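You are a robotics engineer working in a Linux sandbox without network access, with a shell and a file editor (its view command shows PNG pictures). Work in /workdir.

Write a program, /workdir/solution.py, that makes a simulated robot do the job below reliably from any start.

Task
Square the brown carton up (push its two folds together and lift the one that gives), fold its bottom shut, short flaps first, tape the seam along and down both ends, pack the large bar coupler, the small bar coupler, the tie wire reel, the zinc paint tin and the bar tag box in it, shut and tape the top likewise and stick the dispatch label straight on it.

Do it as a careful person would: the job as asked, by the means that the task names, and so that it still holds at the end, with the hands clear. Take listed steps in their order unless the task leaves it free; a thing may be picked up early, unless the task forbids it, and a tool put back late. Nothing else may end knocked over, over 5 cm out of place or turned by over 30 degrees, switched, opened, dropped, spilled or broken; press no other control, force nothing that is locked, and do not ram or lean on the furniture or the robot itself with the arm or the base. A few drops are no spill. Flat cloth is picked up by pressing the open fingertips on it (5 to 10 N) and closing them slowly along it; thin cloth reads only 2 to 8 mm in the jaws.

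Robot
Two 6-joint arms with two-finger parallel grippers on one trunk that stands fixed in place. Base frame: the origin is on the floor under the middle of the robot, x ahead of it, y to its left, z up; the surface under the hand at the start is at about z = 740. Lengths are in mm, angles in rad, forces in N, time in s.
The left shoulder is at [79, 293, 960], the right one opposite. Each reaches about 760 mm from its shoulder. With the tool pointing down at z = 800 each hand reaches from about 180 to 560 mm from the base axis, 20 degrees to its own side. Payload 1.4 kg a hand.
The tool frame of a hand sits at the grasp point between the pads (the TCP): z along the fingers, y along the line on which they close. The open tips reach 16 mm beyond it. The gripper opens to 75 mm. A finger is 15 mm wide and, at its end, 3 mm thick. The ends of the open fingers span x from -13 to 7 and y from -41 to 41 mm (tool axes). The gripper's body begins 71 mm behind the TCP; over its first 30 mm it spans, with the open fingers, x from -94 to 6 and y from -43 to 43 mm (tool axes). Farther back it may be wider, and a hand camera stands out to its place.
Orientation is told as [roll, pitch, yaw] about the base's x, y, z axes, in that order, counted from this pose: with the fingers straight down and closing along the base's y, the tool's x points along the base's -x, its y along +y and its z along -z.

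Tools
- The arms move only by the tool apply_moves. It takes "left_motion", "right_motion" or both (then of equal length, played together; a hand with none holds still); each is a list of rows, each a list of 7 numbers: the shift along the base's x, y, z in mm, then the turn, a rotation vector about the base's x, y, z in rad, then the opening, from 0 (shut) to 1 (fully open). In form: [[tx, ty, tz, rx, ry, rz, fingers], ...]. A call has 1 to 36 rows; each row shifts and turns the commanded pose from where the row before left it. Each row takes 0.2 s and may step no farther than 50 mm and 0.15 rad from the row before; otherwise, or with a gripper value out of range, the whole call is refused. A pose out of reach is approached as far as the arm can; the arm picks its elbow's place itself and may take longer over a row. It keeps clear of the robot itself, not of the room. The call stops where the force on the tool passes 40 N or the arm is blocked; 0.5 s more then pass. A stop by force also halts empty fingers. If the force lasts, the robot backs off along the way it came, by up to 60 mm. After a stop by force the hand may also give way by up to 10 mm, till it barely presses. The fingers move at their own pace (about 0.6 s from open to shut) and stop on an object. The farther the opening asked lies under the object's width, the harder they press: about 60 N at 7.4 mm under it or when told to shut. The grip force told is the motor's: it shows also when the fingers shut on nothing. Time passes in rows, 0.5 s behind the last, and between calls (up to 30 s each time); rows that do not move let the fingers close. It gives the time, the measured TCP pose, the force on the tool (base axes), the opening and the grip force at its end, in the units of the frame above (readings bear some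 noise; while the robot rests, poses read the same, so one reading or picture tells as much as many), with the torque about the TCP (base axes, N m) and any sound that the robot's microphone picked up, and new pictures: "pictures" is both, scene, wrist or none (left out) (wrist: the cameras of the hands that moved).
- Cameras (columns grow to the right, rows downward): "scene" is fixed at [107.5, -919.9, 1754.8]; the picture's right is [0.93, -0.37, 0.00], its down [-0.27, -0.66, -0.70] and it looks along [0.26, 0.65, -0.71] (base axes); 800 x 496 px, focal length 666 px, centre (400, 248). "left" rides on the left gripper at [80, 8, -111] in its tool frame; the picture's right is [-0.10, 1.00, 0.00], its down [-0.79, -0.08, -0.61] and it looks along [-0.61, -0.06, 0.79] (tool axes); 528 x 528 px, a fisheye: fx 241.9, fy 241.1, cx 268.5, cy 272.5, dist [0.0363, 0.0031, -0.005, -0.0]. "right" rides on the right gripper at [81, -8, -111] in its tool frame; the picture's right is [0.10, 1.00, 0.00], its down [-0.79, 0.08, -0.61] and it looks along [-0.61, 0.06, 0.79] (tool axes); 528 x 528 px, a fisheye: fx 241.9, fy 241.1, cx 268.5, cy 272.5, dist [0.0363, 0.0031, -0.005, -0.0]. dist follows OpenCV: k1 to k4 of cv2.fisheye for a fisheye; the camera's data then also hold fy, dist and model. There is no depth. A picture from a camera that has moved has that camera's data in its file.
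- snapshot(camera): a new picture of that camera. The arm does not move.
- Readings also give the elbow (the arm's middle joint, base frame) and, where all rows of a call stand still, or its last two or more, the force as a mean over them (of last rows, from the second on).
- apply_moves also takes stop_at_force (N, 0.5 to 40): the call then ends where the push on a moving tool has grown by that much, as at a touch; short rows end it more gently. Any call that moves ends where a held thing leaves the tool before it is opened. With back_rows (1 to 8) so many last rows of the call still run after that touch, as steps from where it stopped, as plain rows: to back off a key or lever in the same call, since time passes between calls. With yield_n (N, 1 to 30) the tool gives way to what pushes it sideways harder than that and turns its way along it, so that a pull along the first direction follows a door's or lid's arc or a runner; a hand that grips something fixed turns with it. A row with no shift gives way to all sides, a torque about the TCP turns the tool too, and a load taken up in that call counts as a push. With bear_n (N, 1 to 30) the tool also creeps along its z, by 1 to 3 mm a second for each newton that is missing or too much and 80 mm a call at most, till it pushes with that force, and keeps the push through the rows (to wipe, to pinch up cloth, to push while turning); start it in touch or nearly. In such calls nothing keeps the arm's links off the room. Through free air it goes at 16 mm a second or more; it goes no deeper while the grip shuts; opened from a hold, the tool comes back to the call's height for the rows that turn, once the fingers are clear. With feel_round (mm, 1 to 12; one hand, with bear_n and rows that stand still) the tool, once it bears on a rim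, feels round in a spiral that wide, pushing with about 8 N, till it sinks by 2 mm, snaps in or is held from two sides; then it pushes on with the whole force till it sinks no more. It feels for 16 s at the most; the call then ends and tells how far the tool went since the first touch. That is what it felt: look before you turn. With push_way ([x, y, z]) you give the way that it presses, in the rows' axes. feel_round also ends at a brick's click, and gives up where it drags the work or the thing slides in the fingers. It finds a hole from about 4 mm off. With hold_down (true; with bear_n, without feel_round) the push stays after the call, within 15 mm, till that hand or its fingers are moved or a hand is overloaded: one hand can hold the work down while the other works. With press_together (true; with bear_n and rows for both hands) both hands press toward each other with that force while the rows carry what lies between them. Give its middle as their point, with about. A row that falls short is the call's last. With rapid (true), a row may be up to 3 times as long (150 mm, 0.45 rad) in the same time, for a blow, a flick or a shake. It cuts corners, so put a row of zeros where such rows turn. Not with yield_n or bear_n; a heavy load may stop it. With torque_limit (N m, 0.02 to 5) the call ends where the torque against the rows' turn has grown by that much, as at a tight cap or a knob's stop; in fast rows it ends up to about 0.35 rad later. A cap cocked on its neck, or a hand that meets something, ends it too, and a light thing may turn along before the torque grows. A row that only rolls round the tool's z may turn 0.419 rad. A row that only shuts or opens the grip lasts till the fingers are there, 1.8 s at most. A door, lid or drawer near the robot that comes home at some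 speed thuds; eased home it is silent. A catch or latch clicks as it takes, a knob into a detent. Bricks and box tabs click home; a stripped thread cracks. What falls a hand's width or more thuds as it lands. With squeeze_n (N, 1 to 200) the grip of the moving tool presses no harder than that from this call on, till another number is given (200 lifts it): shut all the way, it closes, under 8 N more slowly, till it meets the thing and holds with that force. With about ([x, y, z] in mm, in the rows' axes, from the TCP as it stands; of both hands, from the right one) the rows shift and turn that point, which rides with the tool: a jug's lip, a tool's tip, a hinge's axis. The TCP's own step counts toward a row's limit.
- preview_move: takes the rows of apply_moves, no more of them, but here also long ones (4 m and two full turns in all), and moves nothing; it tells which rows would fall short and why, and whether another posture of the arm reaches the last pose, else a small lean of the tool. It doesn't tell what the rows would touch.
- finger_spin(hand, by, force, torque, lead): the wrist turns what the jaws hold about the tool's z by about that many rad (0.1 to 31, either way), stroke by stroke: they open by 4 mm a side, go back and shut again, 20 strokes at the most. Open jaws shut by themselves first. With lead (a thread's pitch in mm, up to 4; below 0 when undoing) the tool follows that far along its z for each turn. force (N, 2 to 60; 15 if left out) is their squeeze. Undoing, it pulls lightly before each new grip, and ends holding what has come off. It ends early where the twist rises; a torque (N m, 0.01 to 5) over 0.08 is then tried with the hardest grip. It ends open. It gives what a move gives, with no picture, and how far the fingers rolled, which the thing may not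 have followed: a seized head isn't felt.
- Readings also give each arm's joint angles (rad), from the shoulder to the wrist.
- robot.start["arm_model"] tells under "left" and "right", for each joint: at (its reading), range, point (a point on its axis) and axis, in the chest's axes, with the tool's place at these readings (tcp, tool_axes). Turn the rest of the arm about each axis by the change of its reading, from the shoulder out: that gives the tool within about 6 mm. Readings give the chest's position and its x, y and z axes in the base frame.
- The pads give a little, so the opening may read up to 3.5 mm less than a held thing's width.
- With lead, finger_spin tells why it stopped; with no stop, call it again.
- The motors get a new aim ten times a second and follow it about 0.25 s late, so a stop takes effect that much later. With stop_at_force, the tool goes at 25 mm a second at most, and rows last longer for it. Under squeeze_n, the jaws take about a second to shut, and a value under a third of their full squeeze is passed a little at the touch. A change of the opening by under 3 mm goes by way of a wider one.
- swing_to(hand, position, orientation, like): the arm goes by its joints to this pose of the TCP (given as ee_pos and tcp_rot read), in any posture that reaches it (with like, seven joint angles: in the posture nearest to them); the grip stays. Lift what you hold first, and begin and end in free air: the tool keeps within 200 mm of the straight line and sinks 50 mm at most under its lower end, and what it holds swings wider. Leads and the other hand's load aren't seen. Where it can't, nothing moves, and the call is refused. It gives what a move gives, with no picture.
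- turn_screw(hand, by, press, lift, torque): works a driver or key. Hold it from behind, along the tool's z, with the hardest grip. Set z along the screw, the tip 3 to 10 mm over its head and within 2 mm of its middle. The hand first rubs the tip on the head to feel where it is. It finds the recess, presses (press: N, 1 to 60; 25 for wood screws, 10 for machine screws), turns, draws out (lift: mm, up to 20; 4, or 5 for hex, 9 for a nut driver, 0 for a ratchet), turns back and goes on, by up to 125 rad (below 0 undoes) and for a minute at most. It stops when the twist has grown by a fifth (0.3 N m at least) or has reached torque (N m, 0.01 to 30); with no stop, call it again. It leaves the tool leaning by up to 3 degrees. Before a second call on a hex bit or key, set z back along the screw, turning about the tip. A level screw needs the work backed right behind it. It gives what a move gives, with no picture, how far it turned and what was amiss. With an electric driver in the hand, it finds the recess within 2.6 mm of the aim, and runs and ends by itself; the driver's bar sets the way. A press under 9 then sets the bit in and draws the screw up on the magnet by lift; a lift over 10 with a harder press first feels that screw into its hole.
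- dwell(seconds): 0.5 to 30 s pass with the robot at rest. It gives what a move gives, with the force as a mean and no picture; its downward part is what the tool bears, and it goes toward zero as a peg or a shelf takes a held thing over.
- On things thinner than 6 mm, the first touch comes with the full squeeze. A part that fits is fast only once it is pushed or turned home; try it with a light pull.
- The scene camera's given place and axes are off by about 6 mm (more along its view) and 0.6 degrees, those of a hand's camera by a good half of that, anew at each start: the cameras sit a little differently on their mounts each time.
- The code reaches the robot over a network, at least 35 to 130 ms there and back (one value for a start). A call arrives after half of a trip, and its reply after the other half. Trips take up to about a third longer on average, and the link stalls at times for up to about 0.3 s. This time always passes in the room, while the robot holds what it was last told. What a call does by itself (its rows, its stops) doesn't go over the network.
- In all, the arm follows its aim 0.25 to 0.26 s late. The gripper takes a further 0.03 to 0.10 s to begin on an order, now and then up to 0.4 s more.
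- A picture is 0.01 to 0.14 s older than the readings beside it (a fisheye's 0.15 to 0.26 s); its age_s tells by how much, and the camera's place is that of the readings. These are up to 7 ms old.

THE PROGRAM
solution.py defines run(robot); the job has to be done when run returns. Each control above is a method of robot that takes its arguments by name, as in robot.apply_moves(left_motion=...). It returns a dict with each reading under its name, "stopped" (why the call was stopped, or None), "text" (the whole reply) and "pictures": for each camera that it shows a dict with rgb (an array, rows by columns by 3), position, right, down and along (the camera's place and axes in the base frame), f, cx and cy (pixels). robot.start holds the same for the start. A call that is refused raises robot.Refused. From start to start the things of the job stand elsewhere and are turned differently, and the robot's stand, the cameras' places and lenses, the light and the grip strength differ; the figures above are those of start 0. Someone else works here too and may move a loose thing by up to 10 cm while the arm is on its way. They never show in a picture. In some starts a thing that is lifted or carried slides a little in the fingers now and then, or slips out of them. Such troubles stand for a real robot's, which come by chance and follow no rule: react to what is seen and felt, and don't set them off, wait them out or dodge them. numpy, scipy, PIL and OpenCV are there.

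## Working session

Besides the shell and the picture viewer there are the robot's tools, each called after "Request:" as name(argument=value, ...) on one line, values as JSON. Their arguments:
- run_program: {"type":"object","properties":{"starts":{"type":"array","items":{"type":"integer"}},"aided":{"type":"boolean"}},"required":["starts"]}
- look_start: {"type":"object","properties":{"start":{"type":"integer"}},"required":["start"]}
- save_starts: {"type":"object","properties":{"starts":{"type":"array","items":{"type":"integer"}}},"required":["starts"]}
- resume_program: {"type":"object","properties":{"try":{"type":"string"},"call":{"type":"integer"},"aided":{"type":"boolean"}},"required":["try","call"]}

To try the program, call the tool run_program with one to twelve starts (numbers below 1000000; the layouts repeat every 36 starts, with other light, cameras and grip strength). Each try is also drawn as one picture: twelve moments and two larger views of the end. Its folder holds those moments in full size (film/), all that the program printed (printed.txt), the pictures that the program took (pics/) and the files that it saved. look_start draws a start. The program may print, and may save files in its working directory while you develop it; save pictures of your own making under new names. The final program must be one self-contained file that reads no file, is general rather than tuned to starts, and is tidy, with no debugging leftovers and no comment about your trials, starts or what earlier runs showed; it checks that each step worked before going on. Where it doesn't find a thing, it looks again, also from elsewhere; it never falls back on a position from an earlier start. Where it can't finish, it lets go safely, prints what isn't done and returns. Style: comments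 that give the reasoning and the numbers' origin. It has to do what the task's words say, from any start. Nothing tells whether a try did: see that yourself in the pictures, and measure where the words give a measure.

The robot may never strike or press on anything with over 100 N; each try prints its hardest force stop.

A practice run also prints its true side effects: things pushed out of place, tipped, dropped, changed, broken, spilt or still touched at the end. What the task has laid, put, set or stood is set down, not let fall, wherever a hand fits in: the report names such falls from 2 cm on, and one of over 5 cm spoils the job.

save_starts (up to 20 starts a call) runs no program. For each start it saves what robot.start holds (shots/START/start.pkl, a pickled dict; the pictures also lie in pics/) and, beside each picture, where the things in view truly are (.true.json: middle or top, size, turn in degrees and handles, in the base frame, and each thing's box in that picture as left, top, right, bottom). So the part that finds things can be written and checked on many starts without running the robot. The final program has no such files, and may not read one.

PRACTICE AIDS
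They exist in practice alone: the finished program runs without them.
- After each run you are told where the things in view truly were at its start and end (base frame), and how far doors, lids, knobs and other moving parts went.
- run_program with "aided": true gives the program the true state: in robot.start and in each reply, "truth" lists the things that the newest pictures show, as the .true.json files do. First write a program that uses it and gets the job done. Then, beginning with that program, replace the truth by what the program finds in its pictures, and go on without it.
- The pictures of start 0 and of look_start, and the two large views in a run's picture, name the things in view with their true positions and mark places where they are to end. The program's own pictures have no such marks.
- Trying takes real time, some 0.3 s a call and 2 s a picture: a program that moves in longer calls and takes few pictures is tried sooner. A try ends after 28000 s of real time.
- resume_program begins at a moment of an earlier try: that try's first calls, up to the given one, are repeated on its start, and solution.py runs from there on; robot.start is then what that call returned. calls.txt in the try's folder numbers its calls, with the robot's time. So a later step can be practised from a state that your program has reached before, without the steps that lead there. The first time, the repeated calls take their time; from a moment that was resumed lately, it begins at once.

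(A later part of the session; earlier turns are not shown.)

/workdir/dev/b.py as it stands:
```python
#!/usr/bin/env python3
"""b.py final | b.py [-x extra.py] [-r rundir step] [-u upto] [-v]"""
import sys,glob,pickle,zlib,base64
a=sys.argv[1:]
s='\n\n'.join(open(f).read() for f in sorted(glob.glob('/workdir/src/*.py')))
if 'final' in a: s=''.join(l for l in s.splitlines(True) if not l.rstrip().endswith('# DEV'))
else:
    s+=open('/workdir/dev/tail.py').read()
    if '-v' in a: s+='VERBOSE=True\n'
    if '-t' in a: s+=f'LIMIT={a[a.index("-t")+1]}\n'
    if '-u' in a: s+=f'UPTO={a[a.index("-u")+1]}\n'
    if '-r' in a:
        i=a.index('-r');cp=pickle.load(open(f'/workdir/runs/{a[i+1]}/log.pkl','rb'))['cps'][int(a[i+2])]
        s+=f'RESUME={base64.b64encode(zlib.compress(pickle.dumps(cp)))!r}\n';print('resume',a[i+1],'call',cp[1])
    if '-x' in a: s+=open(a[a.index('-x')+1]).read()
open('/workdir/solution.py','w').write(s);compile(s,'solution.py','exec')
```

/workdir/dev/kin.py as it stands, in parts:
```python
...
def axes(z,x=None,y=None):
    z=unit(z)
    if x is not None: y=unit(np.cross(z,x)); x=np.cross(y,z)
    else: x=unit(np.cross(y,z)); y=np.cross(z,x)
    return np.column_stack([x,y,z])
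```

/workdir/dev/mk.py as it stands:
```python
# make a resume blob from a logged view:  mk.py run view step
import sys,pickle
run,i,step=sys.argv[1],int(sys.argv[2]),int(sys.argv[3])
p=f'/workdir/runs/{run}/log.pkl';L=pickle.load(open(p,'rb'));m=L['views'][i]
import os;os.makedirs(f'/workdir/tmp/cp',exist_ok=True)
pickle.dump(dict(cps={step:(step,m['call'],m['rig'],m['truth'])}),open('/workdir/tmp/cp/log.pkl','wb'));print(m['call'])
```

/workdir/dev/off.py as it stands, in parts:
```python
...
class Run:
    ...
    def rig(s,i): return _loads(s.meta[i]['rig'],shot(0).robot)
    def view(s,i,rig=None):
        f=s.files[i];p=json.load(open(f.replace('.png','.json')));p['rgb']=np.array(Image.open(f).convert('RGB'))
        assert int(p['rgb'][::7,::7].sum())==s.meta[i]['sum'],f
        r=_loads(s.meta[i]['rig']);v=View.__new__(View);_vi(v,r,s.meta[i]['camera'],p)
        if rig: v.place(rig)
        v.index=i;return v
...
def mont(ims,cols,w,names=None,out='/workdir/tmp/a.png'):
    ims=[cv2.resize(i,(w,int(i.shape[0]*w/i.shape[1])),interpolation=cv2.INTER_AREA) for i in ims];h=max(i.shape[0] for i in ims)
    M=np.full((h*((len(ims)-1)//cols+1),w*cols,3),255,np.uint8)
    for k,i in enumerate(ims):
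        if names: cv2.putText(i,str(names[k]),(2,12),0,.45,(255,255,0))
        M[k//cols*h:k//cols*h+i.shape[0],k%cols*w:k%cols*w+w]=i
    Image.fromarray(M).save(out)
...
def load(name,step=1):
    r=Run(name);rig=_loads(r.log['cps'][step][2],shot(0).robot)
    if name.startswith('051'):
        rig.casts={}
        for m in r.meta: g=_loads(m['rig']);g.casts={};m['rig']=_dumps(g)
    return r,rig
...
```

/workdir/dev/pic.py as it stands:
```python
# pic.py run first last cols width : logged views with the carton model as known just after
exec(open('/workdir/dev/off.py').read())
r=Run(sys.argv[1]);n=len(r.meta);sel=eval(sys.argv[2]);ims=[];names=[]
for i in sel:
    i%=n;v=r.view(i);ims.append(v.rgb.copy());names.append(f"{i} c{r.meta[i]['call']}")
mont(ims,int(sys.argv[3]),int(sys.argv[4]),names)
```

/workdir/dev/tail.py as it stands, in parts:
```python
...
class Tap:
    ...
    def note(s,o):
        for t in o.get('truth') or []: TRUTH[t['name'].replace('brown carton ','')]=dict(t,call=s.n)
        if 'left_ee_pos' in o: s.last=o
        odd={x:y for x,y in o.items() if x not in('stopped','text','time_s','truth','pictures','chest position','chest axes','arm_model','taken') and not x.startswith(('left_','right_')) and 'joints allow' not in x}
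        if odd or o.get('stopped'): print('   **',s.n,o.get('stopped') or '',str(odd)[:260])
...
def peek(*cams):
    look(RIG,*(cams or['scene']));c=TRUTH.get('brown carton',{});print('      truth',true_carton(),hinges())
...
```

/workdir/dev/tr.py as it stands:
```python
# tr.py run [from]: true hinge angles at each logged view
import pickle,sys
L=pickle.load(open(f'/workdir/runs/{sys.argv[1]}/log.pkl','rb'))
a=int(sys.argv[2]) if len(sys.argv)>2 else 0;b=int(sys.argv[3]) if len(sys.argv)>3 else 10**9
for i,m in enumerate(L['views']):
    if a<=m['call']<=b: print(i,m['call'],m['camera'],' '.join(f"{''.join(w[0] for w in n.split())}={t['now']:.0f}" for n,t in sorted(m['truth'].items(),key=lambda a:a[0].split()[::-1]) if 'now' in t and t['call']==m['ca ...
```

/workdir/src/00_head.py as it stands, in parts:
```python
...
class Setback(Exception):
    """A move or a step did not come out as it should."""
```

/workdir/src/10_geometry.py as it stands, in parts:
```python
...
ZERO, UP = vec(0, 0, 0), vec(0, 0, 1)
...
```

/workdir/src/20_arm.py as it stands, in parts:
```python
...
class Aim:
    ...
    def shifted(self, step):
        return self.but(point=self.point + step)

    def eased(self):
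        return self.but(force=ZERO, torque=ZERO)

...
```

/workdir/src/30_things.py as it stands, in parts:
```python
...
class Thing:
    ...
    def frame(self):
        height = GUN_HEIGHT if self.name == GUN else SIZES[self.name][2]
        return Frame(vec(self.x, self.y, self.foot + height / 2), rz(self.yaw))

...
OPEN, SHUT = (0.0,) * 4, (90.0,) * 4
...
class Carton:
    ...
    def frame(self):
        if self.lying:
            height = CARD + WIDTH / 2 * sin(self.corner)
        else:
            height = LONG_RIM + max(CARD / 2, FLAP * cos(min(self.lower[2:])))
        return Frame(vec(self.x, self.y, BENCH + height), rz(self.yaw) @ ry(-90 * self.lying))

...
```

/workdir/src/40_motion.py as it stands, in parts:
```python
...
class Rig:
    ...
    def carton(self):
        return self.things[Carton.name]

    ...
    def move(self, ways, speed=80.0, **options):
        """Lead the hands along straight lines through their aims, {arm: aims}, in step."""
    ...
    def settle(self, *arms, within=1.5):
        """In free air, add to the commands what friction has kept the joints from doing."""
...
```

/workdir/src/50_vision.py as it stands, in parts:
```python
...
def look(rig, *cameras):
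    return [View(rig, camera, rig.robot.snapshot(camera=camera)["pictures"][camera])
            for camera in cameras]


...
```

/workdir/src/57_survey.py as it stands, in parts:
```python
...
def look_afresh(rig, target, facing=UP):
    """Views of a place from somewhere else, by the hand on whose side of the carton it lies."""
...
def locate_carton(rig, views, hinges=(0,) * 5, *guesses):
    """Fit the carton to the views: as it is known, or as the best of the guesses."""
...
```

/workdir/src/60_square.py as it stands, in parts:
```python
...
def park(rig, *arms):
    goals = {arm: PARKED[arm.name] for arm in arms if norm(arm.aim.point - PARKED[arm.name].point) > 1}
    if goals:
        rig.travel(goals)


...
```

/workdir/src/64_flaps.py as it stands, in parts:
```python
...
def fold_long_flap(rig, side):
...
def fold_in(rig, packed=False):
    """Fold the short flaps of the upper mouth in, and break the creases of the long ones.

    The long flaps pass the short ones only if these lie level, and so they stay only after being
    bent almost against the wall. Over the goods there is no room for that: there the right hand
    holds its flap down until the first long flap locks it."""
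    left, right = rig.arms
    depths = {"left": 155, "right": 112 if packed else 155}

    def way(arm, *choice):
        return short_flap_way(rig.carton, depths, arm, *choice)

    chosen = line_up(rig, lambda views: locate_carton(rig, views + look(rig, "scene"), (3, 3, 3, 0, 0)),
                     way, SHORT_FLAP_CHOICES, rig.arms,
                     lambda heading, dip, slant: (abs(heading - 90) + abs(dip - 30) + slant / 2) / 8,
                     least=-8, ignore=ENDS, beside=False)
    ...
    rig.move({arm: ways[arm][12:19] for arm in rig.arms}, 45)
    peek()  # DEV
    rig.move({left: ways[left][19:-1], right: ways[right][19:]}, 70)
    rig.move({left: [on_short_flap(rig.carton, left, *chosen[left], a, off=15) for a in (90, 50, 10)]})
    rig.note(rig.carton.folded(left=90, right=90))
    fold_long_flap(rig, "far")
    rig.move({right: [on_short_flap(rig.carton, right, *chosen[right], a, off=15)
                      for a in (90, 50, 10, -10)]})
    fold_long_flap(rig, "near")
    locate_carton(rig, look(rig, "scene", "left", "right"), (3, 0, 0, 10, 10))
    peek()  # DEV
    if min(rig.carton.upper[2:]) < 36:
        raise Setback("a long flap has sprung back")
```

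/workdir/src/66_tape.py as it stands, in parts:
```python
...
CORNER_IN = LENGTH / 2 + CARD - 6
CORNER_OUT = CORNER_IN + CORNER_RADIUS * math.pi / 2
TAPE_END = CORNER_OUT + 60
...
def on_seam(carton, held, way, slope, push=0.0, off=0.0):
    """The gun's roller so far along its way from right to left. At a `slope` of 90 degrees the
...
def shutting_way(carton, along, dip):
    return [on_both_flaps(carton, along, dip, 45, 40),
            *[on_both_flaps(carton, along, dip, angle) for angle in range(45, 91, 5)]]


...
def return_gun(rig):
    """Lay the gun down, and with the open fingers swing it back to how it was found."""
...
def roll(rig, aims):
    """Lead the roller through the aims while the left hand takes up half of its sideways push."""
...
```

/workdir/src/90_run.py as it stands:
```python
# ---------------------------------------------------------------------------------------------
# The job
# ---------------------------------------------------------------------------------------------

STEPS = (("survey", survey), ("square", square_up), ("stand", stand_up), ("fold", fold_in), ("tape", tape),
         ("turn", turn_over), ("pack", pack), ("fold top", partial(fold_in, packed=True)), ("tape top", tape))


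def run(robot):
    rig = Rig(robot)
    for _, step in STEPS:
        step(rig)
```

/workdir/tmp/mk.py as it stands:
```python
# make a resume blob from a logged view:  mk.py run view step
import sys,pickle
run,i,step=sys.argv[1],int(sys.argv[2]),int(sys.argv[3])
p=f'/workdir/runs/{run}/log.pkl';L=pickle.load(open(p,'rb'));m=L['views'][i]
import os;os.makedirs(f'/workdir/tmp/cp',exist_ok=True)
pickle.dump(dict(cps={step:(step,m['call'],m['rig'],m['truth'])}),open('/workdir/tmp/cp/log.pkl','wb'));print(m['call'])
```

View /workdir/tmp/a.png

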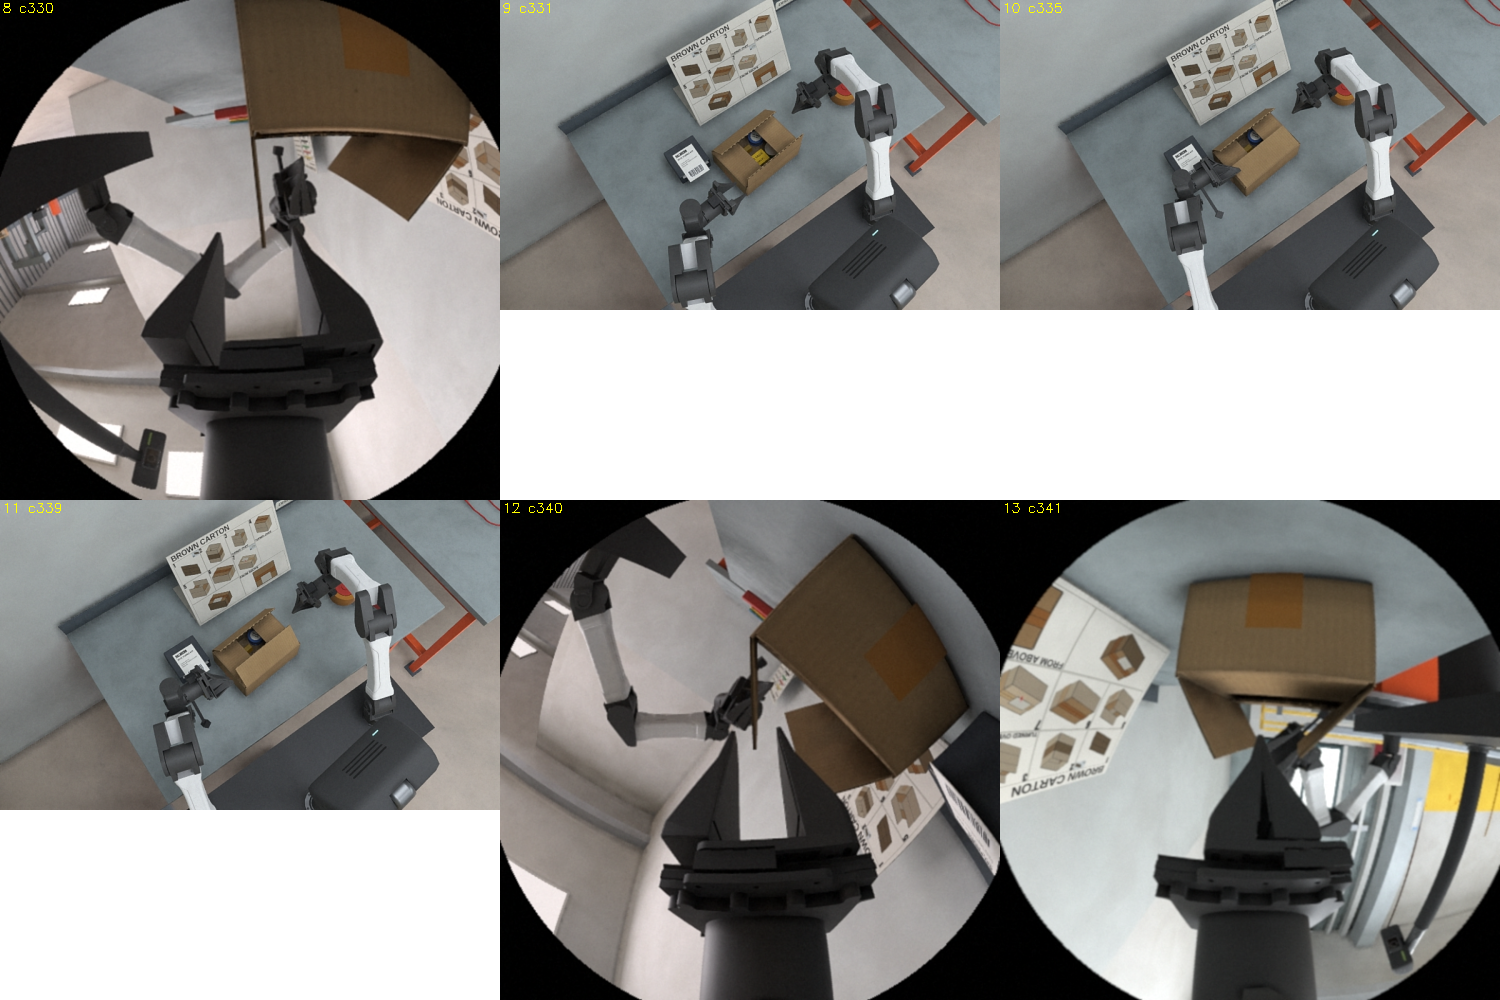

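```bash
cd /workdir; python3 - <<'E'
p='src/64_flaps.py';s=open(p).read()
a=s.index('    fold_long_flap(rig, "near")')
s=s[:a]+'''

def crease_long_flaps(rig):
    """Bend the long flaps until they stay so low that one open hand spans the gap between them.
    Bending one shoves the short flaps against the other, which may raise that again."""
    for _ in range(6):
        locate_carton(rig, look(rig, "scene", "left", "right"), (3, 0, 0, 8, 8))
        peek()  # DEV
        near, far = rig.carton.upper[2:]
        if near + far > 80 and min(near, far) > 36:
            return
        fold_long_flap(rig, "near" if near < far else "far")
    raise Setback("the long flaps keep springing back")
'''
s=s.replace('"right": 112 if packed','"right": 120 if packed')
open(p,'w').write(s)
p='src/90_run.py';s=open(p).read()
s=s.replace('("fold", fold_in)','("fold", lambda rig: (fold_in(rig), crease_long_flaps(rig)))').replace('partial(fold_in, packed=True)','lambda rig: (fold_in(rig, True), crease_long_flaps(rig))')
open(p,'w').write(s)
E
python3 dev/b.py -v -t 1500 -r 071_start2 7
```

```text
resume 071_start2 call 307
```

Request:
resume_program(try="071_start2", call=307, aided=true)

```text
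start 2: the program ran to its end; ended at 700 s after 74 calls; force stops 0; side effects: wk carton back top is still touched; wk carton front top is still touched; wk gun is still touched; picture: runs/073_start2/film.png
truly, at the start (base frame, mm): brown carton middle [410.0, -145.0, 742.0], turned -90.0 degrees; large bar coupler middle [311.0, 214.0, 756.0], turned -173.0 degrees; brown carton inside top [365.0, -145.0, 828.0], turned -90.0 degrees; small bar coupler middle [423.0, 61.0, 753.0], turned 125.0 degrees; tie wire reel middle [285.0, 31.0, 755.0], turned -175.0 degrees; zinc paint tin middle [405.0, 250.0, 760.0], turned 73.0 degrees; bar tag box middle [418.0, 147.0, 755.0], turned -172.0 degrees; dispatch label middle [555.0, 70.0, 815.0], turned -90.0 degrees; brown carton left bottom flap middle [320.0, -110.0, 749.0], turned to 0.0 degrees (shut 90.0, open 0.0); brown carton front bottom flap middle [316.0, -145.0, 742.0], turned to 0.0 degrees (shut 90.0, open 0.0); brown carton left wall middle [410.0, -110.0, 749.0], turned to 2.0 degrees (shut 90.0, open 0.0); brown carton left top flap middle [500.0, -110.0, 749.0], turned to 0.0 degrees (shut 90.0, open 0.0); brown carton back bottom flap middle [316.0, -315.0, 752.0], turned to 0.0 degrees (shut 90.0, open 0.0); brown carton front top flap middle [504.0, -145.0, 742.0], turned to 0.0 degrees (shut 90.0, open 0.0); brown carton back wall middle [410.0, -315.0, 752.0], turned to 178.0 degrees (shut 90.0, open 0.0); brown carton back top flap middle [504.0, -315.0, 752.0], turned to 0.0 degrees (shut 90.0, open 0.0)
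truly, at the end (base frame, mm): brown carton middle [553.0, -130.0, 792.0], turned -85.0 degrees; dispatch label middle [555.0, 70.0, 815.0], turned -90.0 degrees; brown carton left top flap middle [460.0, -59.0, 839.0], turned to 90.0 degrees (shut 90.0, open 0.0); brown carton back top flap middle [423.0, -141.0, 843.0], turned to 90.3 degrees (shut 90.0, open 0.0); red tape gun middle [480.0, -276.0, 1001.0], turned -95.0 degrees; brown carton front top flap middle [510.0, -133.0, 843.0], turned to 90.3 degrees (shut 90.0, open 0.0); brown carton left wall middle [456.0, -16.0, 792.0], turned to 89.8 degrees (shut 90.0, open 0.0); brown carton back wall middle [380.0, -145.0, 792.0], turned to 90.2 degrees (shut 90.0, open 0.0); brown carton right top flap middle [473.0, -216.0, 839.0], turned to 90.0 degrees (shut 90.0, open 0.0); brown carton right wall middle [477.0, -259.0, 792.0], turned to 89.8 degrees (shut 90.0, open 0.0); label feeder middle [581.0, 70.0, 777.0], turned -90.0 degrees; leaflet middle [779.0, -250.0, 873.0], turned -90.0 degrees
truly, parts that move: brown carton left bottom flap turns from 90 (shut) to 0 (open) degrees: 0 at the start, 0 to 89.9 on the way, 89.7 at the end; brown carton front bottom flap turns from 90 (shut) to 0 (open) degrees: 0 at the start, 0 to 90.2 on the way, 90 at the end; brown carton left wall turns from 90 (shut) to 0 (open) degrees: 2 at the start, 2 to 89.8 on the way, 89.8 at the end; brown carton left top flap turns from 90 (shut) to 0 (open) degrees: 0 at the start, 0 to 163.1 on the way, 90 at the end; brown carton back bottom flap turns from 90 (shut) to 0 (open) degrees: 0 at the start, 0 to 90 on the way, 90 at the end; brown carton front top flap turns from 90 (shut) to 0 (open) degrees: 0 at the start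, -0.4 to 90.3 on the way, 90.3 at the end; brown carton back wall turns from 90 (shut) to 0 (open) degrees: 178 at the start, 90.2 to 178 on the way, 90.2 at the end; brown carton back top flap turns from 90 (shut) to 0 (open) degrees: 0 at the start, 0 to 90.3 on the way, 90.3 at the end
```

```bash
cd /workdir; dev/o | grep -v "settle\|heard': 'rip\|fold_\|match" | cut -c1-150
```

```text
# 073_start2
== 7 fold top call 307 t 576.7 pics 0 cpu 0 wall 0
  short dict_values([(100, 30, 82), (75, 30, 15)])
      truth 463,-134,6,90 bbf=90 fbf=90 lbf=90 rbf=90 btf=0 ftf=0 ltf=98 rtf=96 bw=92 lw=88 rw=88
      truth 463,-134,6,90 bbf=90 fbf=90 lbf=90 rbf=90 btf=0 ftf=0 ltf=163 rtf=124 bw=92 lw=88 rw=88
  long far (12, 79)
      truth 464,-135,6,90 bbf=90 fbf=90 lbf=90? rbf=90 btf=0 ftf=80 ltf=90 rtf=95 bw=92 lw=88 rw=88
      truth 464,-135,6,90 bbf=90? fbf=90? lbf=90? rbf=90 btf=0 ftf=38 ltf=89 rtf=84 bw=92 lw=88 rw=88
  long near (6, 82)
      truth 465,-138,6,90 bbf=90 fbf=90 lbf=90 rbf=90 btf=84 ftf=32 ltf=89 rtf=89 bw=90 lw=90 rw=90
      truth 466,-138,6,90 bbf=90 fbf=90 lbf=90 rbf=90 btf=41 ftf=32 ltf=87 rtf=87 bw=90 lw=90 rw=90
  long far (6, 82)
      truth 466,-137,5,90 bbf=90 fbf=90 lbf=90? rbf=90 btf=41 ftf=83 ltf=89 rtf=89 bw=90 lw=90 rw=90
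      truth 467,-138,5,90 bbf=90 fbf=90 lbf=90 rbf=90 btf=41 ftf=42 ltf=87 rtf=87 bw=90 lw=90 rw=90
== 8 tape top call 360 t 650.2 pics 26 cpu 7 wall 139
  search tape gun 0.61 0.74 117 [-2.7  2.   1.1]
  gun 14
 363 fetch_gun r at 465,-563,804 lag -2,-2,0 -0,0,-0 F -2,2,-0 gap 75.0
 364 fetch_gun r at 476,-576,768 lag -5,3,-1 0,1,0 F -1,1,1 gap 48.1
  grasp tape gun 21.8 of 20
 366 fetch_gun r at 480,-579,811 lag -1,0,-3 -0,0,0 F 1,-0,-5 gap 21.8
  shut (30, 45)
  in hand [-0.3 -1.8  1.1] 0.7906976744186046
 372 tape l at 466,-105,939 lag 2,1,2 -0,0,0 F -3,1,0 gap 74.6
 375 tape l at 455,-105,846 lag -9,2,-3 1,1,0 F -2,2,15 gap 38.0
  steady (0, 40, -50, 65, -60)
 376 roll r at 477,-268,780 lag -1,3,1 0,-0,1 F 0,-6,-6 gap 21.8
 376 roll l at 455,-106,846 lag -9,1,-3 1,1,-0 F -1,3,16 gap 38.0
 377 roll r at 478,-268,834 lag -0,3,1 0,-0,0 F 0,-4,-5 gap 21.8
 377 roll l at 455,-106,847 lag -9,1,-3 1,1,-0 F -2,2,17 gap 38.0
 378 roll r at 473,-258,856 lag 2,-62,-0 -9,0,-7 F 2,-8,0 gap 21.9
 378 roll l at 456,-104,846 lag -8,2,-3 1,1,0 F -1,1,16 gap 37.8
SETBACK the roller has left its way ['tape:2085', 'roll:2043']
 378  l at 456,-104,846 lag -8,2,-3 1,1,0 F -1,1,16 gap 37.8
 378  r at 473,-258,856 lag 2,-62,-0 -9,0,-7 F 2,-8,0 gap 21.9
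      truth 467,-138,5,90 bbf=90? fbf=90? lbf=90? rbf=90 btf=90 ftf=90 ltf=90 rtf=90 bw=90 lw=90 rw=90
09:12
```

```bash
cd /workdir; dev/o "heard"; python3 dev/pic.py 073_start2 "[-3,-2,-1]" 3 600
```

```text
# 073_start2
   ** 376  {'heard': 'rip'}
   ** 377  {'heard': 'rip, snap, rip, rip'}
   ** 378  {'heard': 'rip'}
SETBACK the roller has left its way ['tape:2085', 'roll:2043']
09:12
```

View /workdir/tmp/a.png

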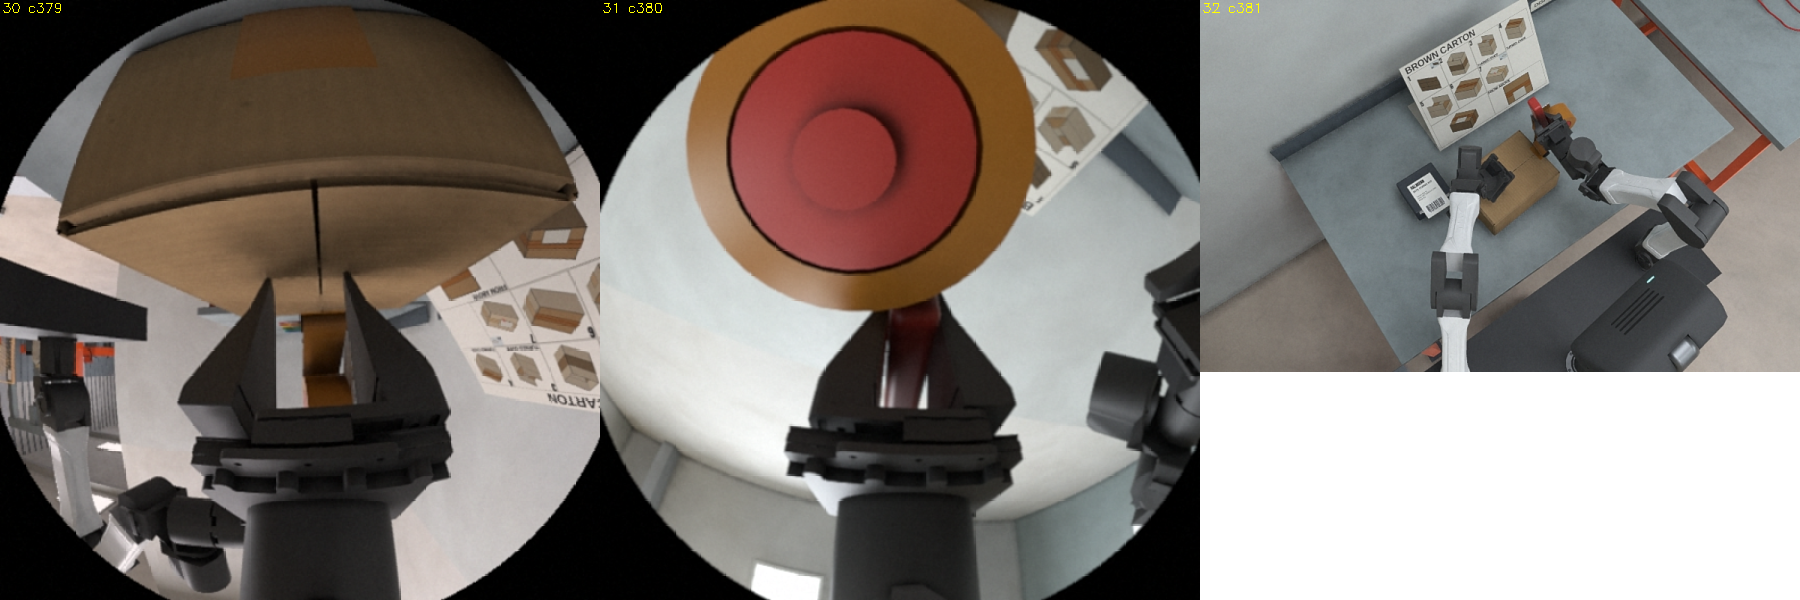

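```bash
cd /workdir; grep -E "heard|grasp|in hand|roll r|gun|tape r" runs/067_start2/out.txt | cut -c1-140; grep -h "grasp tape" runs/06*/out.txt | sort | uniq -c; cat > tmp/t.py <<'E'
exec(open('/workdir/dev/off.py').read())
ims=[]
for run in ('067_start2','073_start2'):
    r=Run(run)
    for i,m in enumerate(r.meta):
        if m['camera']=='right' and r.rig(i).right.load: ims.append(r.view(i).rgb.copy())
mont(ims,3,528)
E
python3 tmp/t.py
```

```text
  search tape gun 0.56 0.75 124 [-0.9  1.8  2.3]
  gun 14
 106 fetch_gun r at 462,-559,805 lag -2,-1,1 0,0,-0 F 0,0,-0 gap 75.0
 108 fetch_gun r at 474,-573,768 lag -3,4,-1 1,1,0 F -3,3,0 gap 48.1
  grasp tape gun 21.8 of 20
 110 fetch_gun r at 478,-577,812 lag 1,0,-2 -0,-0,0 F -0,-0,-4 gap 21.8
  in hand [ 1.8 -1.6  1.3] 0.8536585365853658
 118 roll r at 417,-285,864 lag -2,3,1 0,0,0 F -0,-6,-4 gap 21.8
   ** 119  {'heard': 'rip, rip'}
 119 roll r at 417,-286,918 lag -1,2,0 0,0,-0 F 0,-5,-5 gap 21.8
   ** 120  {'heard': 'rip, rip'}
 120 roll r at 420,-210,943 lag 1,3,2 0,-0,0 F -1,-1,2 gap 21.8
   ** 122  {'heard': 'rip'}
   ** 123  {'heard': 'rip, rip, rip, rip'}
 123 tape r at 417,-53,940 lag -0,3,-1 1,-0,1 F -0,-1,1 gap 21.8
   ** 126  {'heard': 'rip, rip'}
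 126 roll r at 414,-21,913 lag -3,-4,-5 1,-0,-1 F -1,2,-3 gap 21.8
   ** 127  {'heard': 'rip, rip'}
 127 roll r at 415,18,880 lag -1,-0,2 -0,-0,0 F -1,-2,-4 gap 21.8
   ** 130  {'heard': 'snap'}
 130 tape r at 417,65,948 lag 0,1,-3 -0,0,-0 F -0,0,-5 gap 21.8
 133 return_gun r at 478,-580,772 lag 1,-3,3 -1,-0,-0 F -2,2,-0 gap 21.8
 135 return_gun r at 462,-557,838 lag -3,1,-1 0,0,0 F -0,-0,-0 gap 74.9
  search tape gun 0.58 0.74 252 [-2.5  2.6  2.2]
  gun back Thing(name='tape gun', x=np.float64(365.0617299493965), y=np.float64(-606.1944431776093), yaw=np.float64(10.341176797974867), foo
      4   grasp tape gun 21.8 of 20
      1   grasp tape gun 21.9 of 20
```

View /workdir/tmp/a.png

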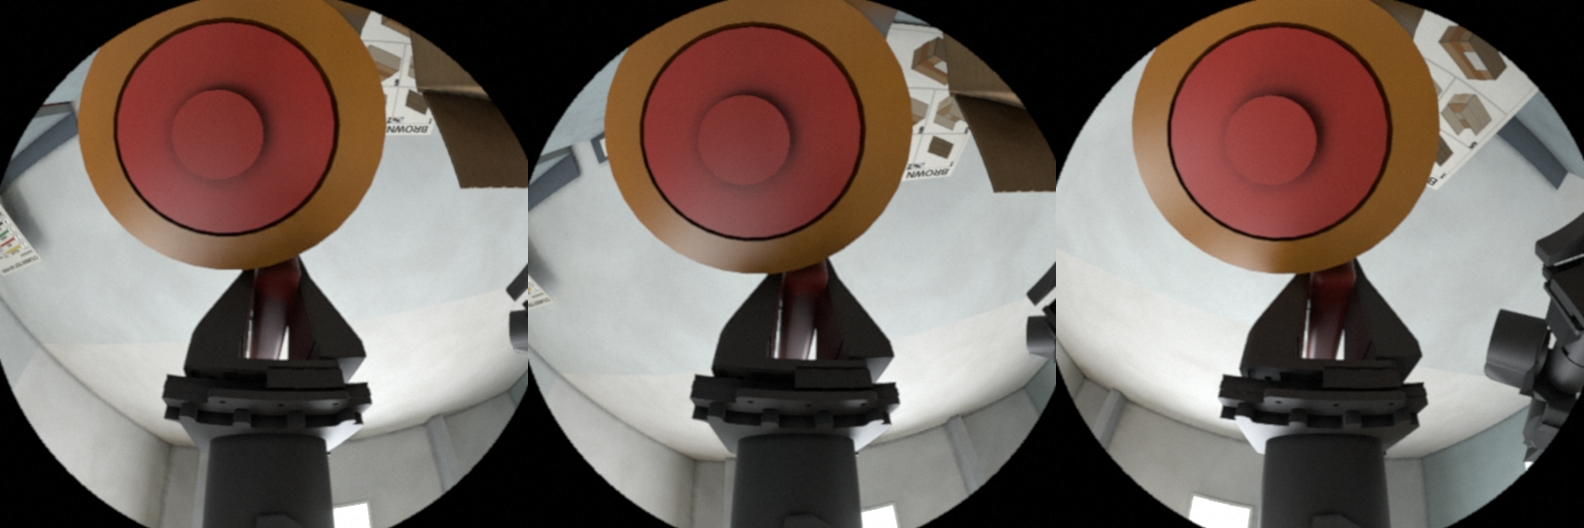

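```bash
cd /workdir; python3 dev/mk.py 073_start2 32 8; cat > tmp/x.py <<'E'
def HOOK(rig,i):
    L,R=rig.arms;c=rig.carton
    R.aim=R.aim
    a=on_seam(c,R.load.frame,-CORNER_IN-5,90)
    rig.move({R:[a,a.shifted(30*UP)]},30);peek('left','scene')
    rig.move({R:[a.shifted(60*UP)]},30);peek('left')
    rig.move({R:[a.shifted(130*UP)]},30);peek('left')
    rig.move({L:[L.aim.eased(),L.aim.eased().shifted(80*UP)]});park(rig,L)
    return_gun(rig)
    for k in range(2): look_afresh(rig,c.frame(0,-125,0),-c.frame.axes[:,1])
UPTO=8
E
python3 dev/b.py -v -r ../tmp/cp 8 -x tmp/x.py
```

```text
381
resume ../tmp/cp call 381
```

Request:
resume_program(try="073_start2", call=381, aided=true)

```text
start 2: the program ran to its end; ended at 741 s after 23 calls; force stops 0; side effects: none; picture: runs/074_start2/film.png
truly, at the start (base frame, mm): brown carton middle [410.0, -145.0, 742.0], turned -90.0 degrees; large bar coupler middle [311.0, 214.0, 756.0], turned -173.0 degrees; brown carton inside top [365.0, -145.0, 828.0], turned -90.0 degrees; small bar coupler middle [423.0, 61.0, 753.0], turned 125.0 degrees; tie wire reel middle [285.0, 31.0, 755.0], turned -175.0 degrees; zinc paint tin middle [405.0, 250.0, 760.0], turned 73.0 degrees; bar tag box middle [418.0, 147.0, 755.0], turned -172.0 degrees; dispatch label middle [555.0, 70.0, 815.0], turned -90.0 degrees; brown carton left bottom flap middle [320.0, -110.0, 749.0], turned to 0.0 degrees (shut 90.0, open 0.0); brown carton front bottom flap middle [316.0, -145.0, 742.0], turned to 0.0 degrees (shut 90.0, open 0.0); brown carton left wall middle [410.0, -110.0, 749.0], turned to 2.0 degrees (shut 90.0, open 0.0); brown carton left top flap middle [500.0, -110.0, 749.0], turned to 0.0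 degrees (shut 90.0, open 0.0); brown carton back bottom flap middle [316.0, -315.0, 752.0], turned to 0.0 degrees (shut 90.0, open 0.0); brown carton front top flap middle [504.0, -145.0, 742.0], turned to 0.0 degrees (shut 90.0, open 0.0); brown carton back wall middle [410.0, -315.0, 752.0], turned to 178.0 degrees (shut 90.0, open 0.0); brown carton back top flap middle [504.0, -315.0, 752.0], turned to 0.0 degrees (shut 90.0, open 0.0)
truly, at the end (base frame, mm): brown carton middle [553.0, -130.0, 792.0], turned -85.0 degrees; dispatch label middle [555.0, 70.0, 815.0], turned -90.0 degrees; brown carton right wall middle [477.0, -259.0, 792.0], turned to 89.8 degrees (shut 90.0, open 0.0); brown carton right top flap middle [473.0, -216.0, 839.0], turned to 89.7 degrees (shut 90.0, open 0.0); red tape gun middle [460.0, -584.0, 769.0], turned 23.0 degrees; brown carton right bottom flap middle [473.0, -216.0, 745.0], turned to 89.7 degrees (shut 90.0, open 0.0); brown carton back top flap middle [423.0, -141.0, 843.0], turned to 90.0 degrees (shut 90.0, open 0.0); brown carton back wall middle [380.0, -145.0, 792.0], turned to 90.2 degrees (shut 90.0, open 0.0); brown carton front top flap middle [510.0, -133.0, 843.0], turned to 90.0 degrees (shut 90.0, open 0.0); brown carton back bottom flap middle [423.0, -141.0, 742.0], turned to 90.0 degrees (shut 90.0, open 0.0); brown carton front bottom flap middle [510.0, -133.0, 742.0], turned to 90.0 degrees (shut 90.0, open 0.0); brown carton left top flap middle [460.0, -59.0, 839.0], turned to 89.7 degrees (shut 90.0, open 0.0); brown carton left wall middle [456.0, -16.0, 792.0], turned to 89.8 degrees (shut 90.0, open 0.0); leaflet middle [779.0, -250.0, 873.0], turned -90.0 degrees
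truly, parts that move: brown carton left bottom flap turns from 90 (shut) to 0 (open) degrees: 0 at the start, 0 to 89.9 on the way, 89.7 at the end; brown carton front bottom flap turns from 90 (shut) to 0 (open) degrees: 0 at the start, 0 to 90 on the way, 90 at the end; brown carton left wall turns from 90 (shut) to 0 (open) degrees: 2 at the start, 2 to 89.8 on the way, 89.8 at the end; brown carton left top flap turns from 90 (shut) to 0 (open) degrees: 0 at the start, 0 to 163.1 on the way, 89.7 at the end; brown carton back bottom flap turns from 90 (shut) to 0 (open) degrees: 0 at the start, 0 to 90 on the way, 90 at the end; brown carton front top flap turns from 90 (shut) to 0 (open) degrees: 0 at the start, -0.4 to 90.3 on the way, 90 at the end; brown carton back wall turns from 90 (shut) to 0 (open) degrees: 178 at the start, 90.2 to 178 on the way, 90.2 at the end; brown carton back top flap turns from 90 (shut) to 0 (open) degrees: 0 at the start, 0 to 90.3 on the way, 90 at the end
```

```bash
cd /workdir; dev/o | cut -c1-150; python3 dev/pic.py 074_start2 "[0,1,2,3,-4,-2]" 3 520
```

```text
# 074_start2
== 8 tape top call 381 t 699.5 pics 0 cpu 1 wall 0
 382 HOOK r at 476,-258,883 lag -1,0,-2 -0,0,0 F -0,-0,-5 gap 21.8
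      truth 467,-138,5,90 bbf=90? fbf=90? lbf=90 rbf=90? btf=90 ftf=90 ltf=90 rtf=90 bw=90 lw=90 rw=90
 385 HOOK r at 476,-259,914 lag -1,-1,-2 -0,0,0 F -0,-0,-5 gap 21.8
      truth 467,-138,5,90 bbf=90? fbf=90? lbf=90 rbf=90? btf=90 ftf=90 ltf=90 rtf=90 bw=90 lw=90 rw=90?
   ** 387  {'heard': 'snap'}
 387 HOOK r at 476,-259,986 lag -1,-1,-0 -0,0,-0 F -1,1,-6 gap 21.8
      truth 467,-138,5,90 bbf=90? fbf=90? lbf=90 rbf=90? btf=90 ftf=90 ltf=90 rtf=90 bw=90 lw=90 rw=90?
 389 HOOK l at 462,-107,929 lag -2,-1,-1 0,0,0 F 0,-1,1 gap 37.8
 393 return_gun r at 479,-577,771 lag 1,-1,2 -1,-0,0 F -4,2,1 gap 21.8
 395 return_gun r at 472,-568,839 lag -0,0,-0 0,0,0 F -2,1,-1 gap 74.8
      truth 467,-138,5,90 bbf=90? fbf=90? lbf=90? rbf=90 btf=90? ftf=90? ltf=90? rtf=90 bw=90? lw=90? rw=90
  search tape gun 0.57 0.78 249 [-2.5 -1.9  3.2]
  gun back Thing(name='tape gun', x=np.float64(373.33930621839426), y=np.float64(-621.0398477902028), yaw=np.float64(17.098554134570946), foot=740.0) 
09:17
```

View /workdir/tmp/a.png

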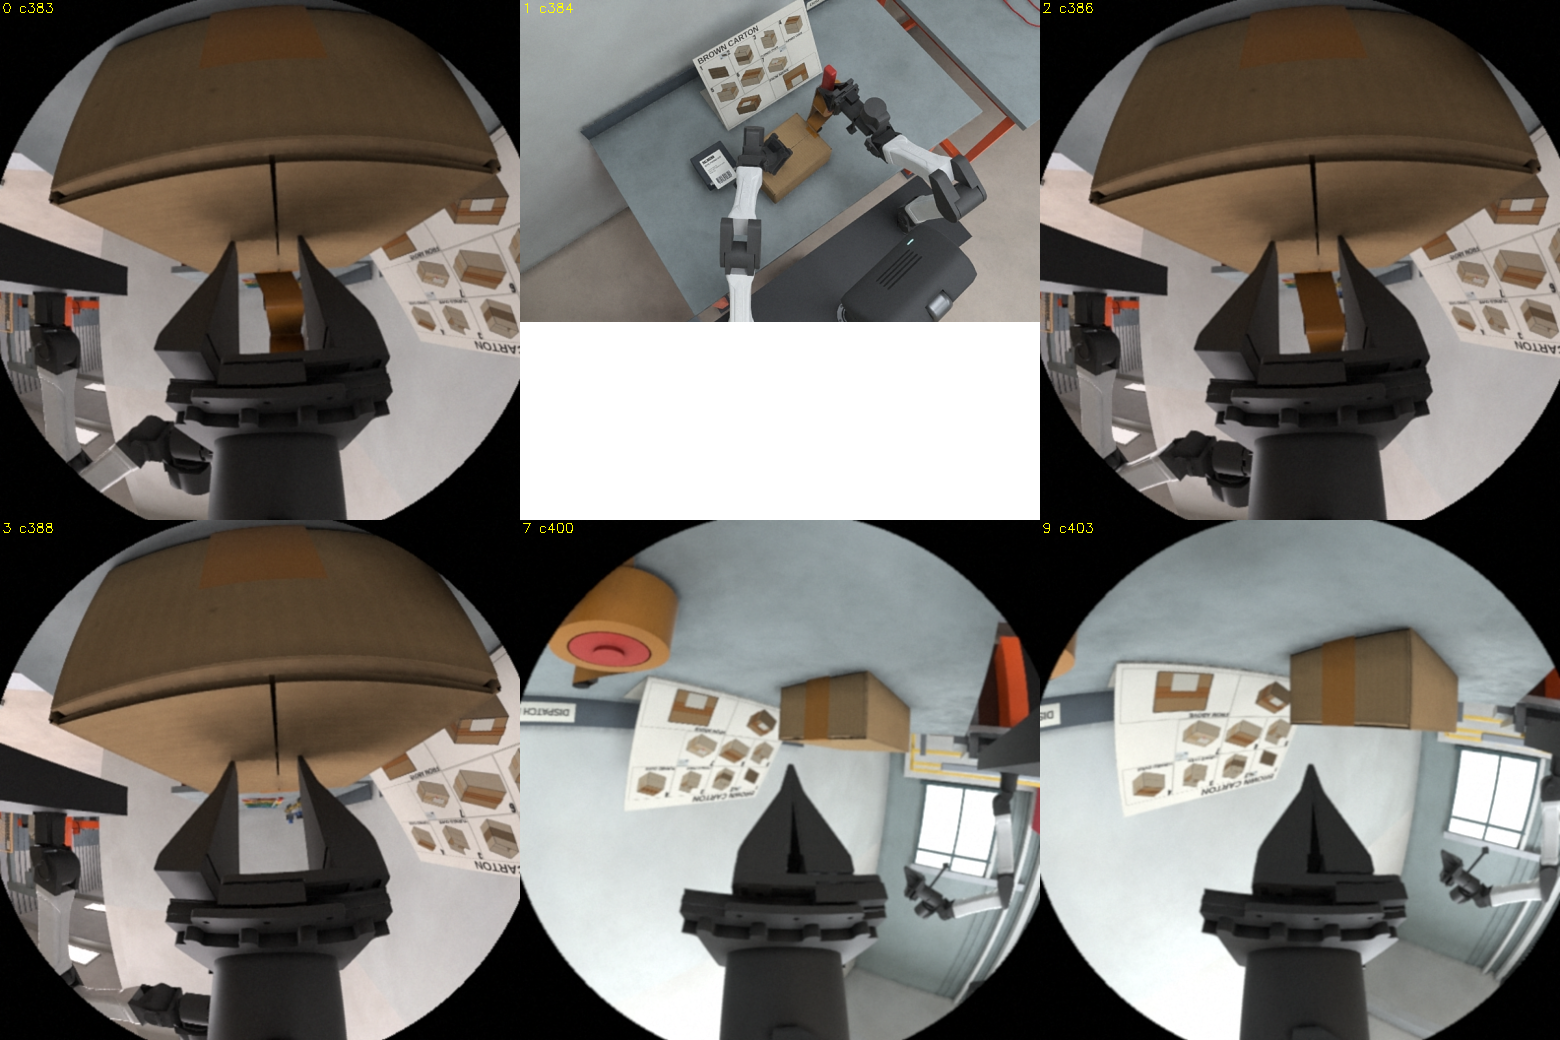

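```bash
cd /workdir; python3 dev/tr.py 073_start2 366 | cut -c1-20; python3 dev/mk.py 073_start2 29 8; cat > tmp/x.py <<'E'
def HOOK(rig,i):
    left,right=rig.arms;chosen=(30,45)
    rig.move({left: shutting_way(rig.carton, *chosen)[:1]})
    rig.settle(left, within=2.5)
    rig.move({left: shutting_way(rig.carton, *chosen)}, 50)
    c = rig.note(replace(rig.carton, upper=SHUT));S=partial(on_seam,c,right.load.frame)
    for row in [(-TAPE_END,106,0,20),(-TAPE_END,106,0,8),(-TAPE_END,106),(-TAPE_END,106,2),(-TAPE_END,106,5)]+[(-TAPE_END+d,106,5) for d in (5,10,15,20,28,36,45,55)]:
        print(row);roll(rig,[S(*row)])
    corner = np.linspace(CORNER_IN, CORNER_OUT, 4)
    for row in [(-CORNER_OUT,104,2),*[(-w,103,0,3) for w in corner[2::-1]],(12-CORNER_IN,95,0,4),(12-CORNER_IN,95,2),(12-CORNER_IN,92,5),(-60,85,5)]:
        print(row);roll(rig,[S(*row)])
    peek('left','scene')
UPTO=8
E
python3 dev/b.py -v -r ../tmp/cp 8 -x tmp/x.py
```

```text
27 369 left fbf=90 r
28 370 scene rbf=90 
29 371 right rbf=90 
30 379 left btf=90 f
31 380 right btf=90 
32 381 scene btf=90 
371
resume ../tmp/cp call 371
```

Request:
resume_program(try="073_start2", call=371, aided=true)

```text
start 2: the program ran to its end; ended at 708 s after 27 calls; force stops 0; side effects: wk carton back top is still touched; wk carton front top is still touched; wk gun is still touched; picture: runs/075_start2/film.png
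truly, at the start (base frame, mm): brown carton middle [410.0, -145.0, 742.0], turned -90.0 degrees; large bar coupler middle [311.0, 214.0, 756.0], turned -173.0 degrees; brown carton inside top [365.0, -145.0, 828.0], turned -90.0 degrees; small bar coupler middle [423.0, 61.0, 753.0], turned 125.0 degrees; tie wire reel middle [285.0, 31.0, 755.0], turned -175.0 degrees; zinc paint tin middle [405.0, 250.0, 760.0], turned 73.0 degrees; bar tag box middle [418.0, 147.0, 755.0], turned -172.0 degrees; dispatch label middle [555.0, 70.0, 815.0], turned -90.0 degrees; brown carton left bottom flap middle [320.0, -110.0, 749.0], turned to 0.0 degrees (shut 90.0, open 0.0); brown carton front bottom flap middle [316.0, -145.0, 742.0], turned to 0.0 degrees (shut 90.0, open 0.0); brown carton left wall middle [410.0, -110.0, 749.0], turned to 2.0 degrees (shut 90.0, open 0.0); brown carton left top flap middle [500.0, -110.0, 749.0], turned to 0.0 degrees (shut 90.0, open 0.0); brown carton back bottom flap middle [316.0, -315.0, 752.0], turned to 0.0 degrees (shut 90.0, open 0.0); brown carton front top flap middle [504.0, -145.0, 742.0], turned to 0.0 degrees (shut 90.0, open 0.0); brown carton back wall middle [410.0, -315.0, 752.0], turned to 178.0 degrees (shut 90.0, open 0.0); brown carton back top flap middle [504.0, -315.0, 752.0], turned to 0.0 degrees (shut 90.0, open 0.0)
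truly, at the end (base frame, mm): brown carton middle [553.0, -130.0, 792.0], turned -85.0 degrees; dispatch label middle [555.0, 70.0, 815.0], turned -90.0 degrees; brown carton left top flap middle [460.0, -59.0, 839.0], turned to 90.0 degrees (shut 90.0, open 0.0); brown carton back top flap middle [423.0, -141.0, 843.0], turned to 90.2 degrees (shut 90.0, open 0.0); red tape gun middle [479.0, -231.0, 1002.0], turned -89.0 degrees; brown carton front top flap middle [510.0, -133.0, 843.0], turned to 90.3 degrees (shut 90.0, open 0.0); brown carton left wall middle [456.0, -16.0, 792.0], turned to 89.8 degrees (shut 90.0, open 0.0); brown carton back wall middle [380.0, -145.0, 792.0], turned to 90.2 degrees (shut 90.0, open 0.0); brown carton right top flap middle [473.0, -216.0, 839.0], turned to 90.0 degrees (shut 90.0, open 0.0); brown carton right wall middle [477.0, -259.0, 792.0], turned to 89.8 degrees (shut 90.0, open 0.0); label feeder middle [581.0, 70.0, 777.0], turned -90.0 degrees; leaflet middle [779.0, -250.0, 873.0], turned -90.0 degrees
truly, parts that move: brown carton left bottom flap turns from 90 (shut) to 0 (open) degrees: 0 at the start, 0 to 89.9 on the way, 89.7 at the end; brown carton front bottom flap turns from 90 (shut) to 0 (open) degrees: 0 at the start, 0 to 90 on the way, 90 at the end; brown carton left wall turns from 90 (shut) to 0 (open) degrees: 2 at the start, 2 to 89.8 on the way, 89.8 at the end; brown carton left top flap turns from 90 (shut) to 0 (open) degrees: 0 at the start, 0 to 163.1 on the way, 90 at the end; brown carton back bottom flap turns from 90 (shut) to 0 (open) degrees: 0 at the start, 0 to 90 on the way, 90 at the end; brown carton front top flap turns from 90 (shut) to 0 (open) degrees: 0 at the start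, -0.4 to 90.3 on the way, 90.3 at the end; brown carton back wall turns from 90 (shut) to 0 (open) degrees: 178 at the start, 90.2 to 178 on the way, 90.2 at the end; brown carton back top flap turns from 90 (shut) to 0 (open) degrees: 0 at the start, 0 to 90.3 on the way, 90.2 at the end
```

```bash
cd /workdir; dev/o | grep -v "roll l" | cut -c1-110
```

```text
# 075_start2
== 8 tape top call 371 t 677.7 pics 0 cpu 1 wall 0
 372 HOOK l at 467,-105,939 lag 2,1,1 -0,0,-0 F -3,2,-1 gap 74.6
 373 settle l at 465,-105,933 lag 1,1,-5 0,0,0 F 1,-0,0 gap 74.6
 374 settle l at 464,-106,934 lag -0,1,-4 0,0,0 F -0,-0,0 gap 74.6
 375 HOOK l at 458,-103,847 lag -6,3,-3 1,1,0 F 0,-0,14 gap 37.8
(-205.77433388230813, 106, 0, 20)
 376 roll r at 479,-290,777 lag -1,1,-1 -0,0,0 F 0,-0,-5 gap 21.8
(-205.77433388230813, 106, 0, 8)
 377 roll r at 477,-278,776 lag -2,1,-2 -0,0,0 F 0,-0,-4 gap 21.8
(-205.77433388230813, 106)
 378 roll r at 477,-271,777 lag -1,0,-2 -0,0,0 F 0,-0,-3 gap 21.8
(-205.77433388230813, 106, 2)
 379 roll r at 479,-269,781 lag 1,2,2 -0,-1,0 F 1,-2,-6 gap 21.8
(-205.77433388230813, 106, 5)
   ** 380  {'heard': 'rip'}
 380 roll r at 479,-268,781 lag 1,3,2 0,-1,1 F 1,-5,-4 gap 21.8
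(-200.77433388230813, 106, 5)
 381 roll r at 478,-268,783 lag -0,3,-1 0,-0,1 F -0,-5,-6 gap 21.8
(-195.77433388230813, 106, 5)
   ** 382  {'heard': 'rip'}
 382 roll r at 479,-268,789 lag 1,3,1 0,-0,1 F 1,-4,-5 gap 21.8
(-190.77433388230813, 106, 5)
 383 roll r at 478,-268,795 lag 0,3,2 0,-0,1 F -1,-3,-6 gap 21.8
(-185.77433388230813, 106, 5)
   ** 384  {'heard': 'snap, rip'}
 384 roll r at 478,-268,799 lag 0,3,1 0,-0,1 F -0,-6,-6 gap 21.8
(-177.77433388230813, 106, 5)
 385 roll r at 478,-268,807 lag 0,3,0 0,-0,1 F -1,-5,-6 gap 21.8
(-169.77433388230813, 106, 5)
   ** 386  {'heard': 'rip'}
 386 roll r at 477,-268,815 lag -1,3,1 0,-0,1 F 2,-5,-6 gap 21.8
(-160.77433388230813, 106, 5)
 387 roll r at 477,-268,825 lag -1,3,1 0,-0,1 F 0,-5,-5 gap 21.8
(-150.77433388230813, 106, 5)
   ** 388  {'heard': 'rip'}
 388 roll r at 478,-268,834 lag 0,4,0 0,-0,1 F 0,-5,-4 gap 21.8
(-145.77433388230813, 104, 2)
 389 roll r at 479,-269,840 lag 1,2,2 0,-1,0 F 0,-2,-5 gap 21.8
(np.float64(-136.34955592153875), 103, 0, 3)
 390 roll r at 477,-272,846 lag -1,-1,-3 -0,0,-0 F 1,0,-6 gap 21.8
(np.float64(-126.92477796076938), 103, 0, 3)
 391 roll r at 477,-264,855 lag -1,-0,-2 -0,0,0 F -0,-1,-3 gap 21.8
(np.float64(-117.5), 103, 0, 3)
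 392 roll r at 479,-254,860 lag 2,-1,0 -0,-0,0 F -0,-1,-3 gap 21.8
(-105.5, 95, 0, 4)
 393 roll r at 475,-241,860 lag -1,0,-0 -0,0,0 F 0,-0,-6 gap 21.8
(-105.5, 95, 2)
 394 roll r at 476,-237,860 lag 1,5,3 0,-0,0 F -1,-1,-0 gap 21.8
(-105.5, 92, 5)
   ** 395  {'heard': 'rip'}
 395 roll r at 477,-235,860 lag 2,6,4 1,-1,1 F -1,-1,3 gap 21.8
(-60, 85, 5)
   ** 396  {'heard': 'rip'}
 396 roll r at 474,-193,860 lag 2,3,4 0,-1,0 F -1,-1,1 gap 21.8
      truth 467,-138,5,90 bbf=90 fbf=90? lbf=90 rbf=90 btf=90 ftf=90 ltf=90 rtf=90 bw=90 lw=90 rw=90
09:23
```

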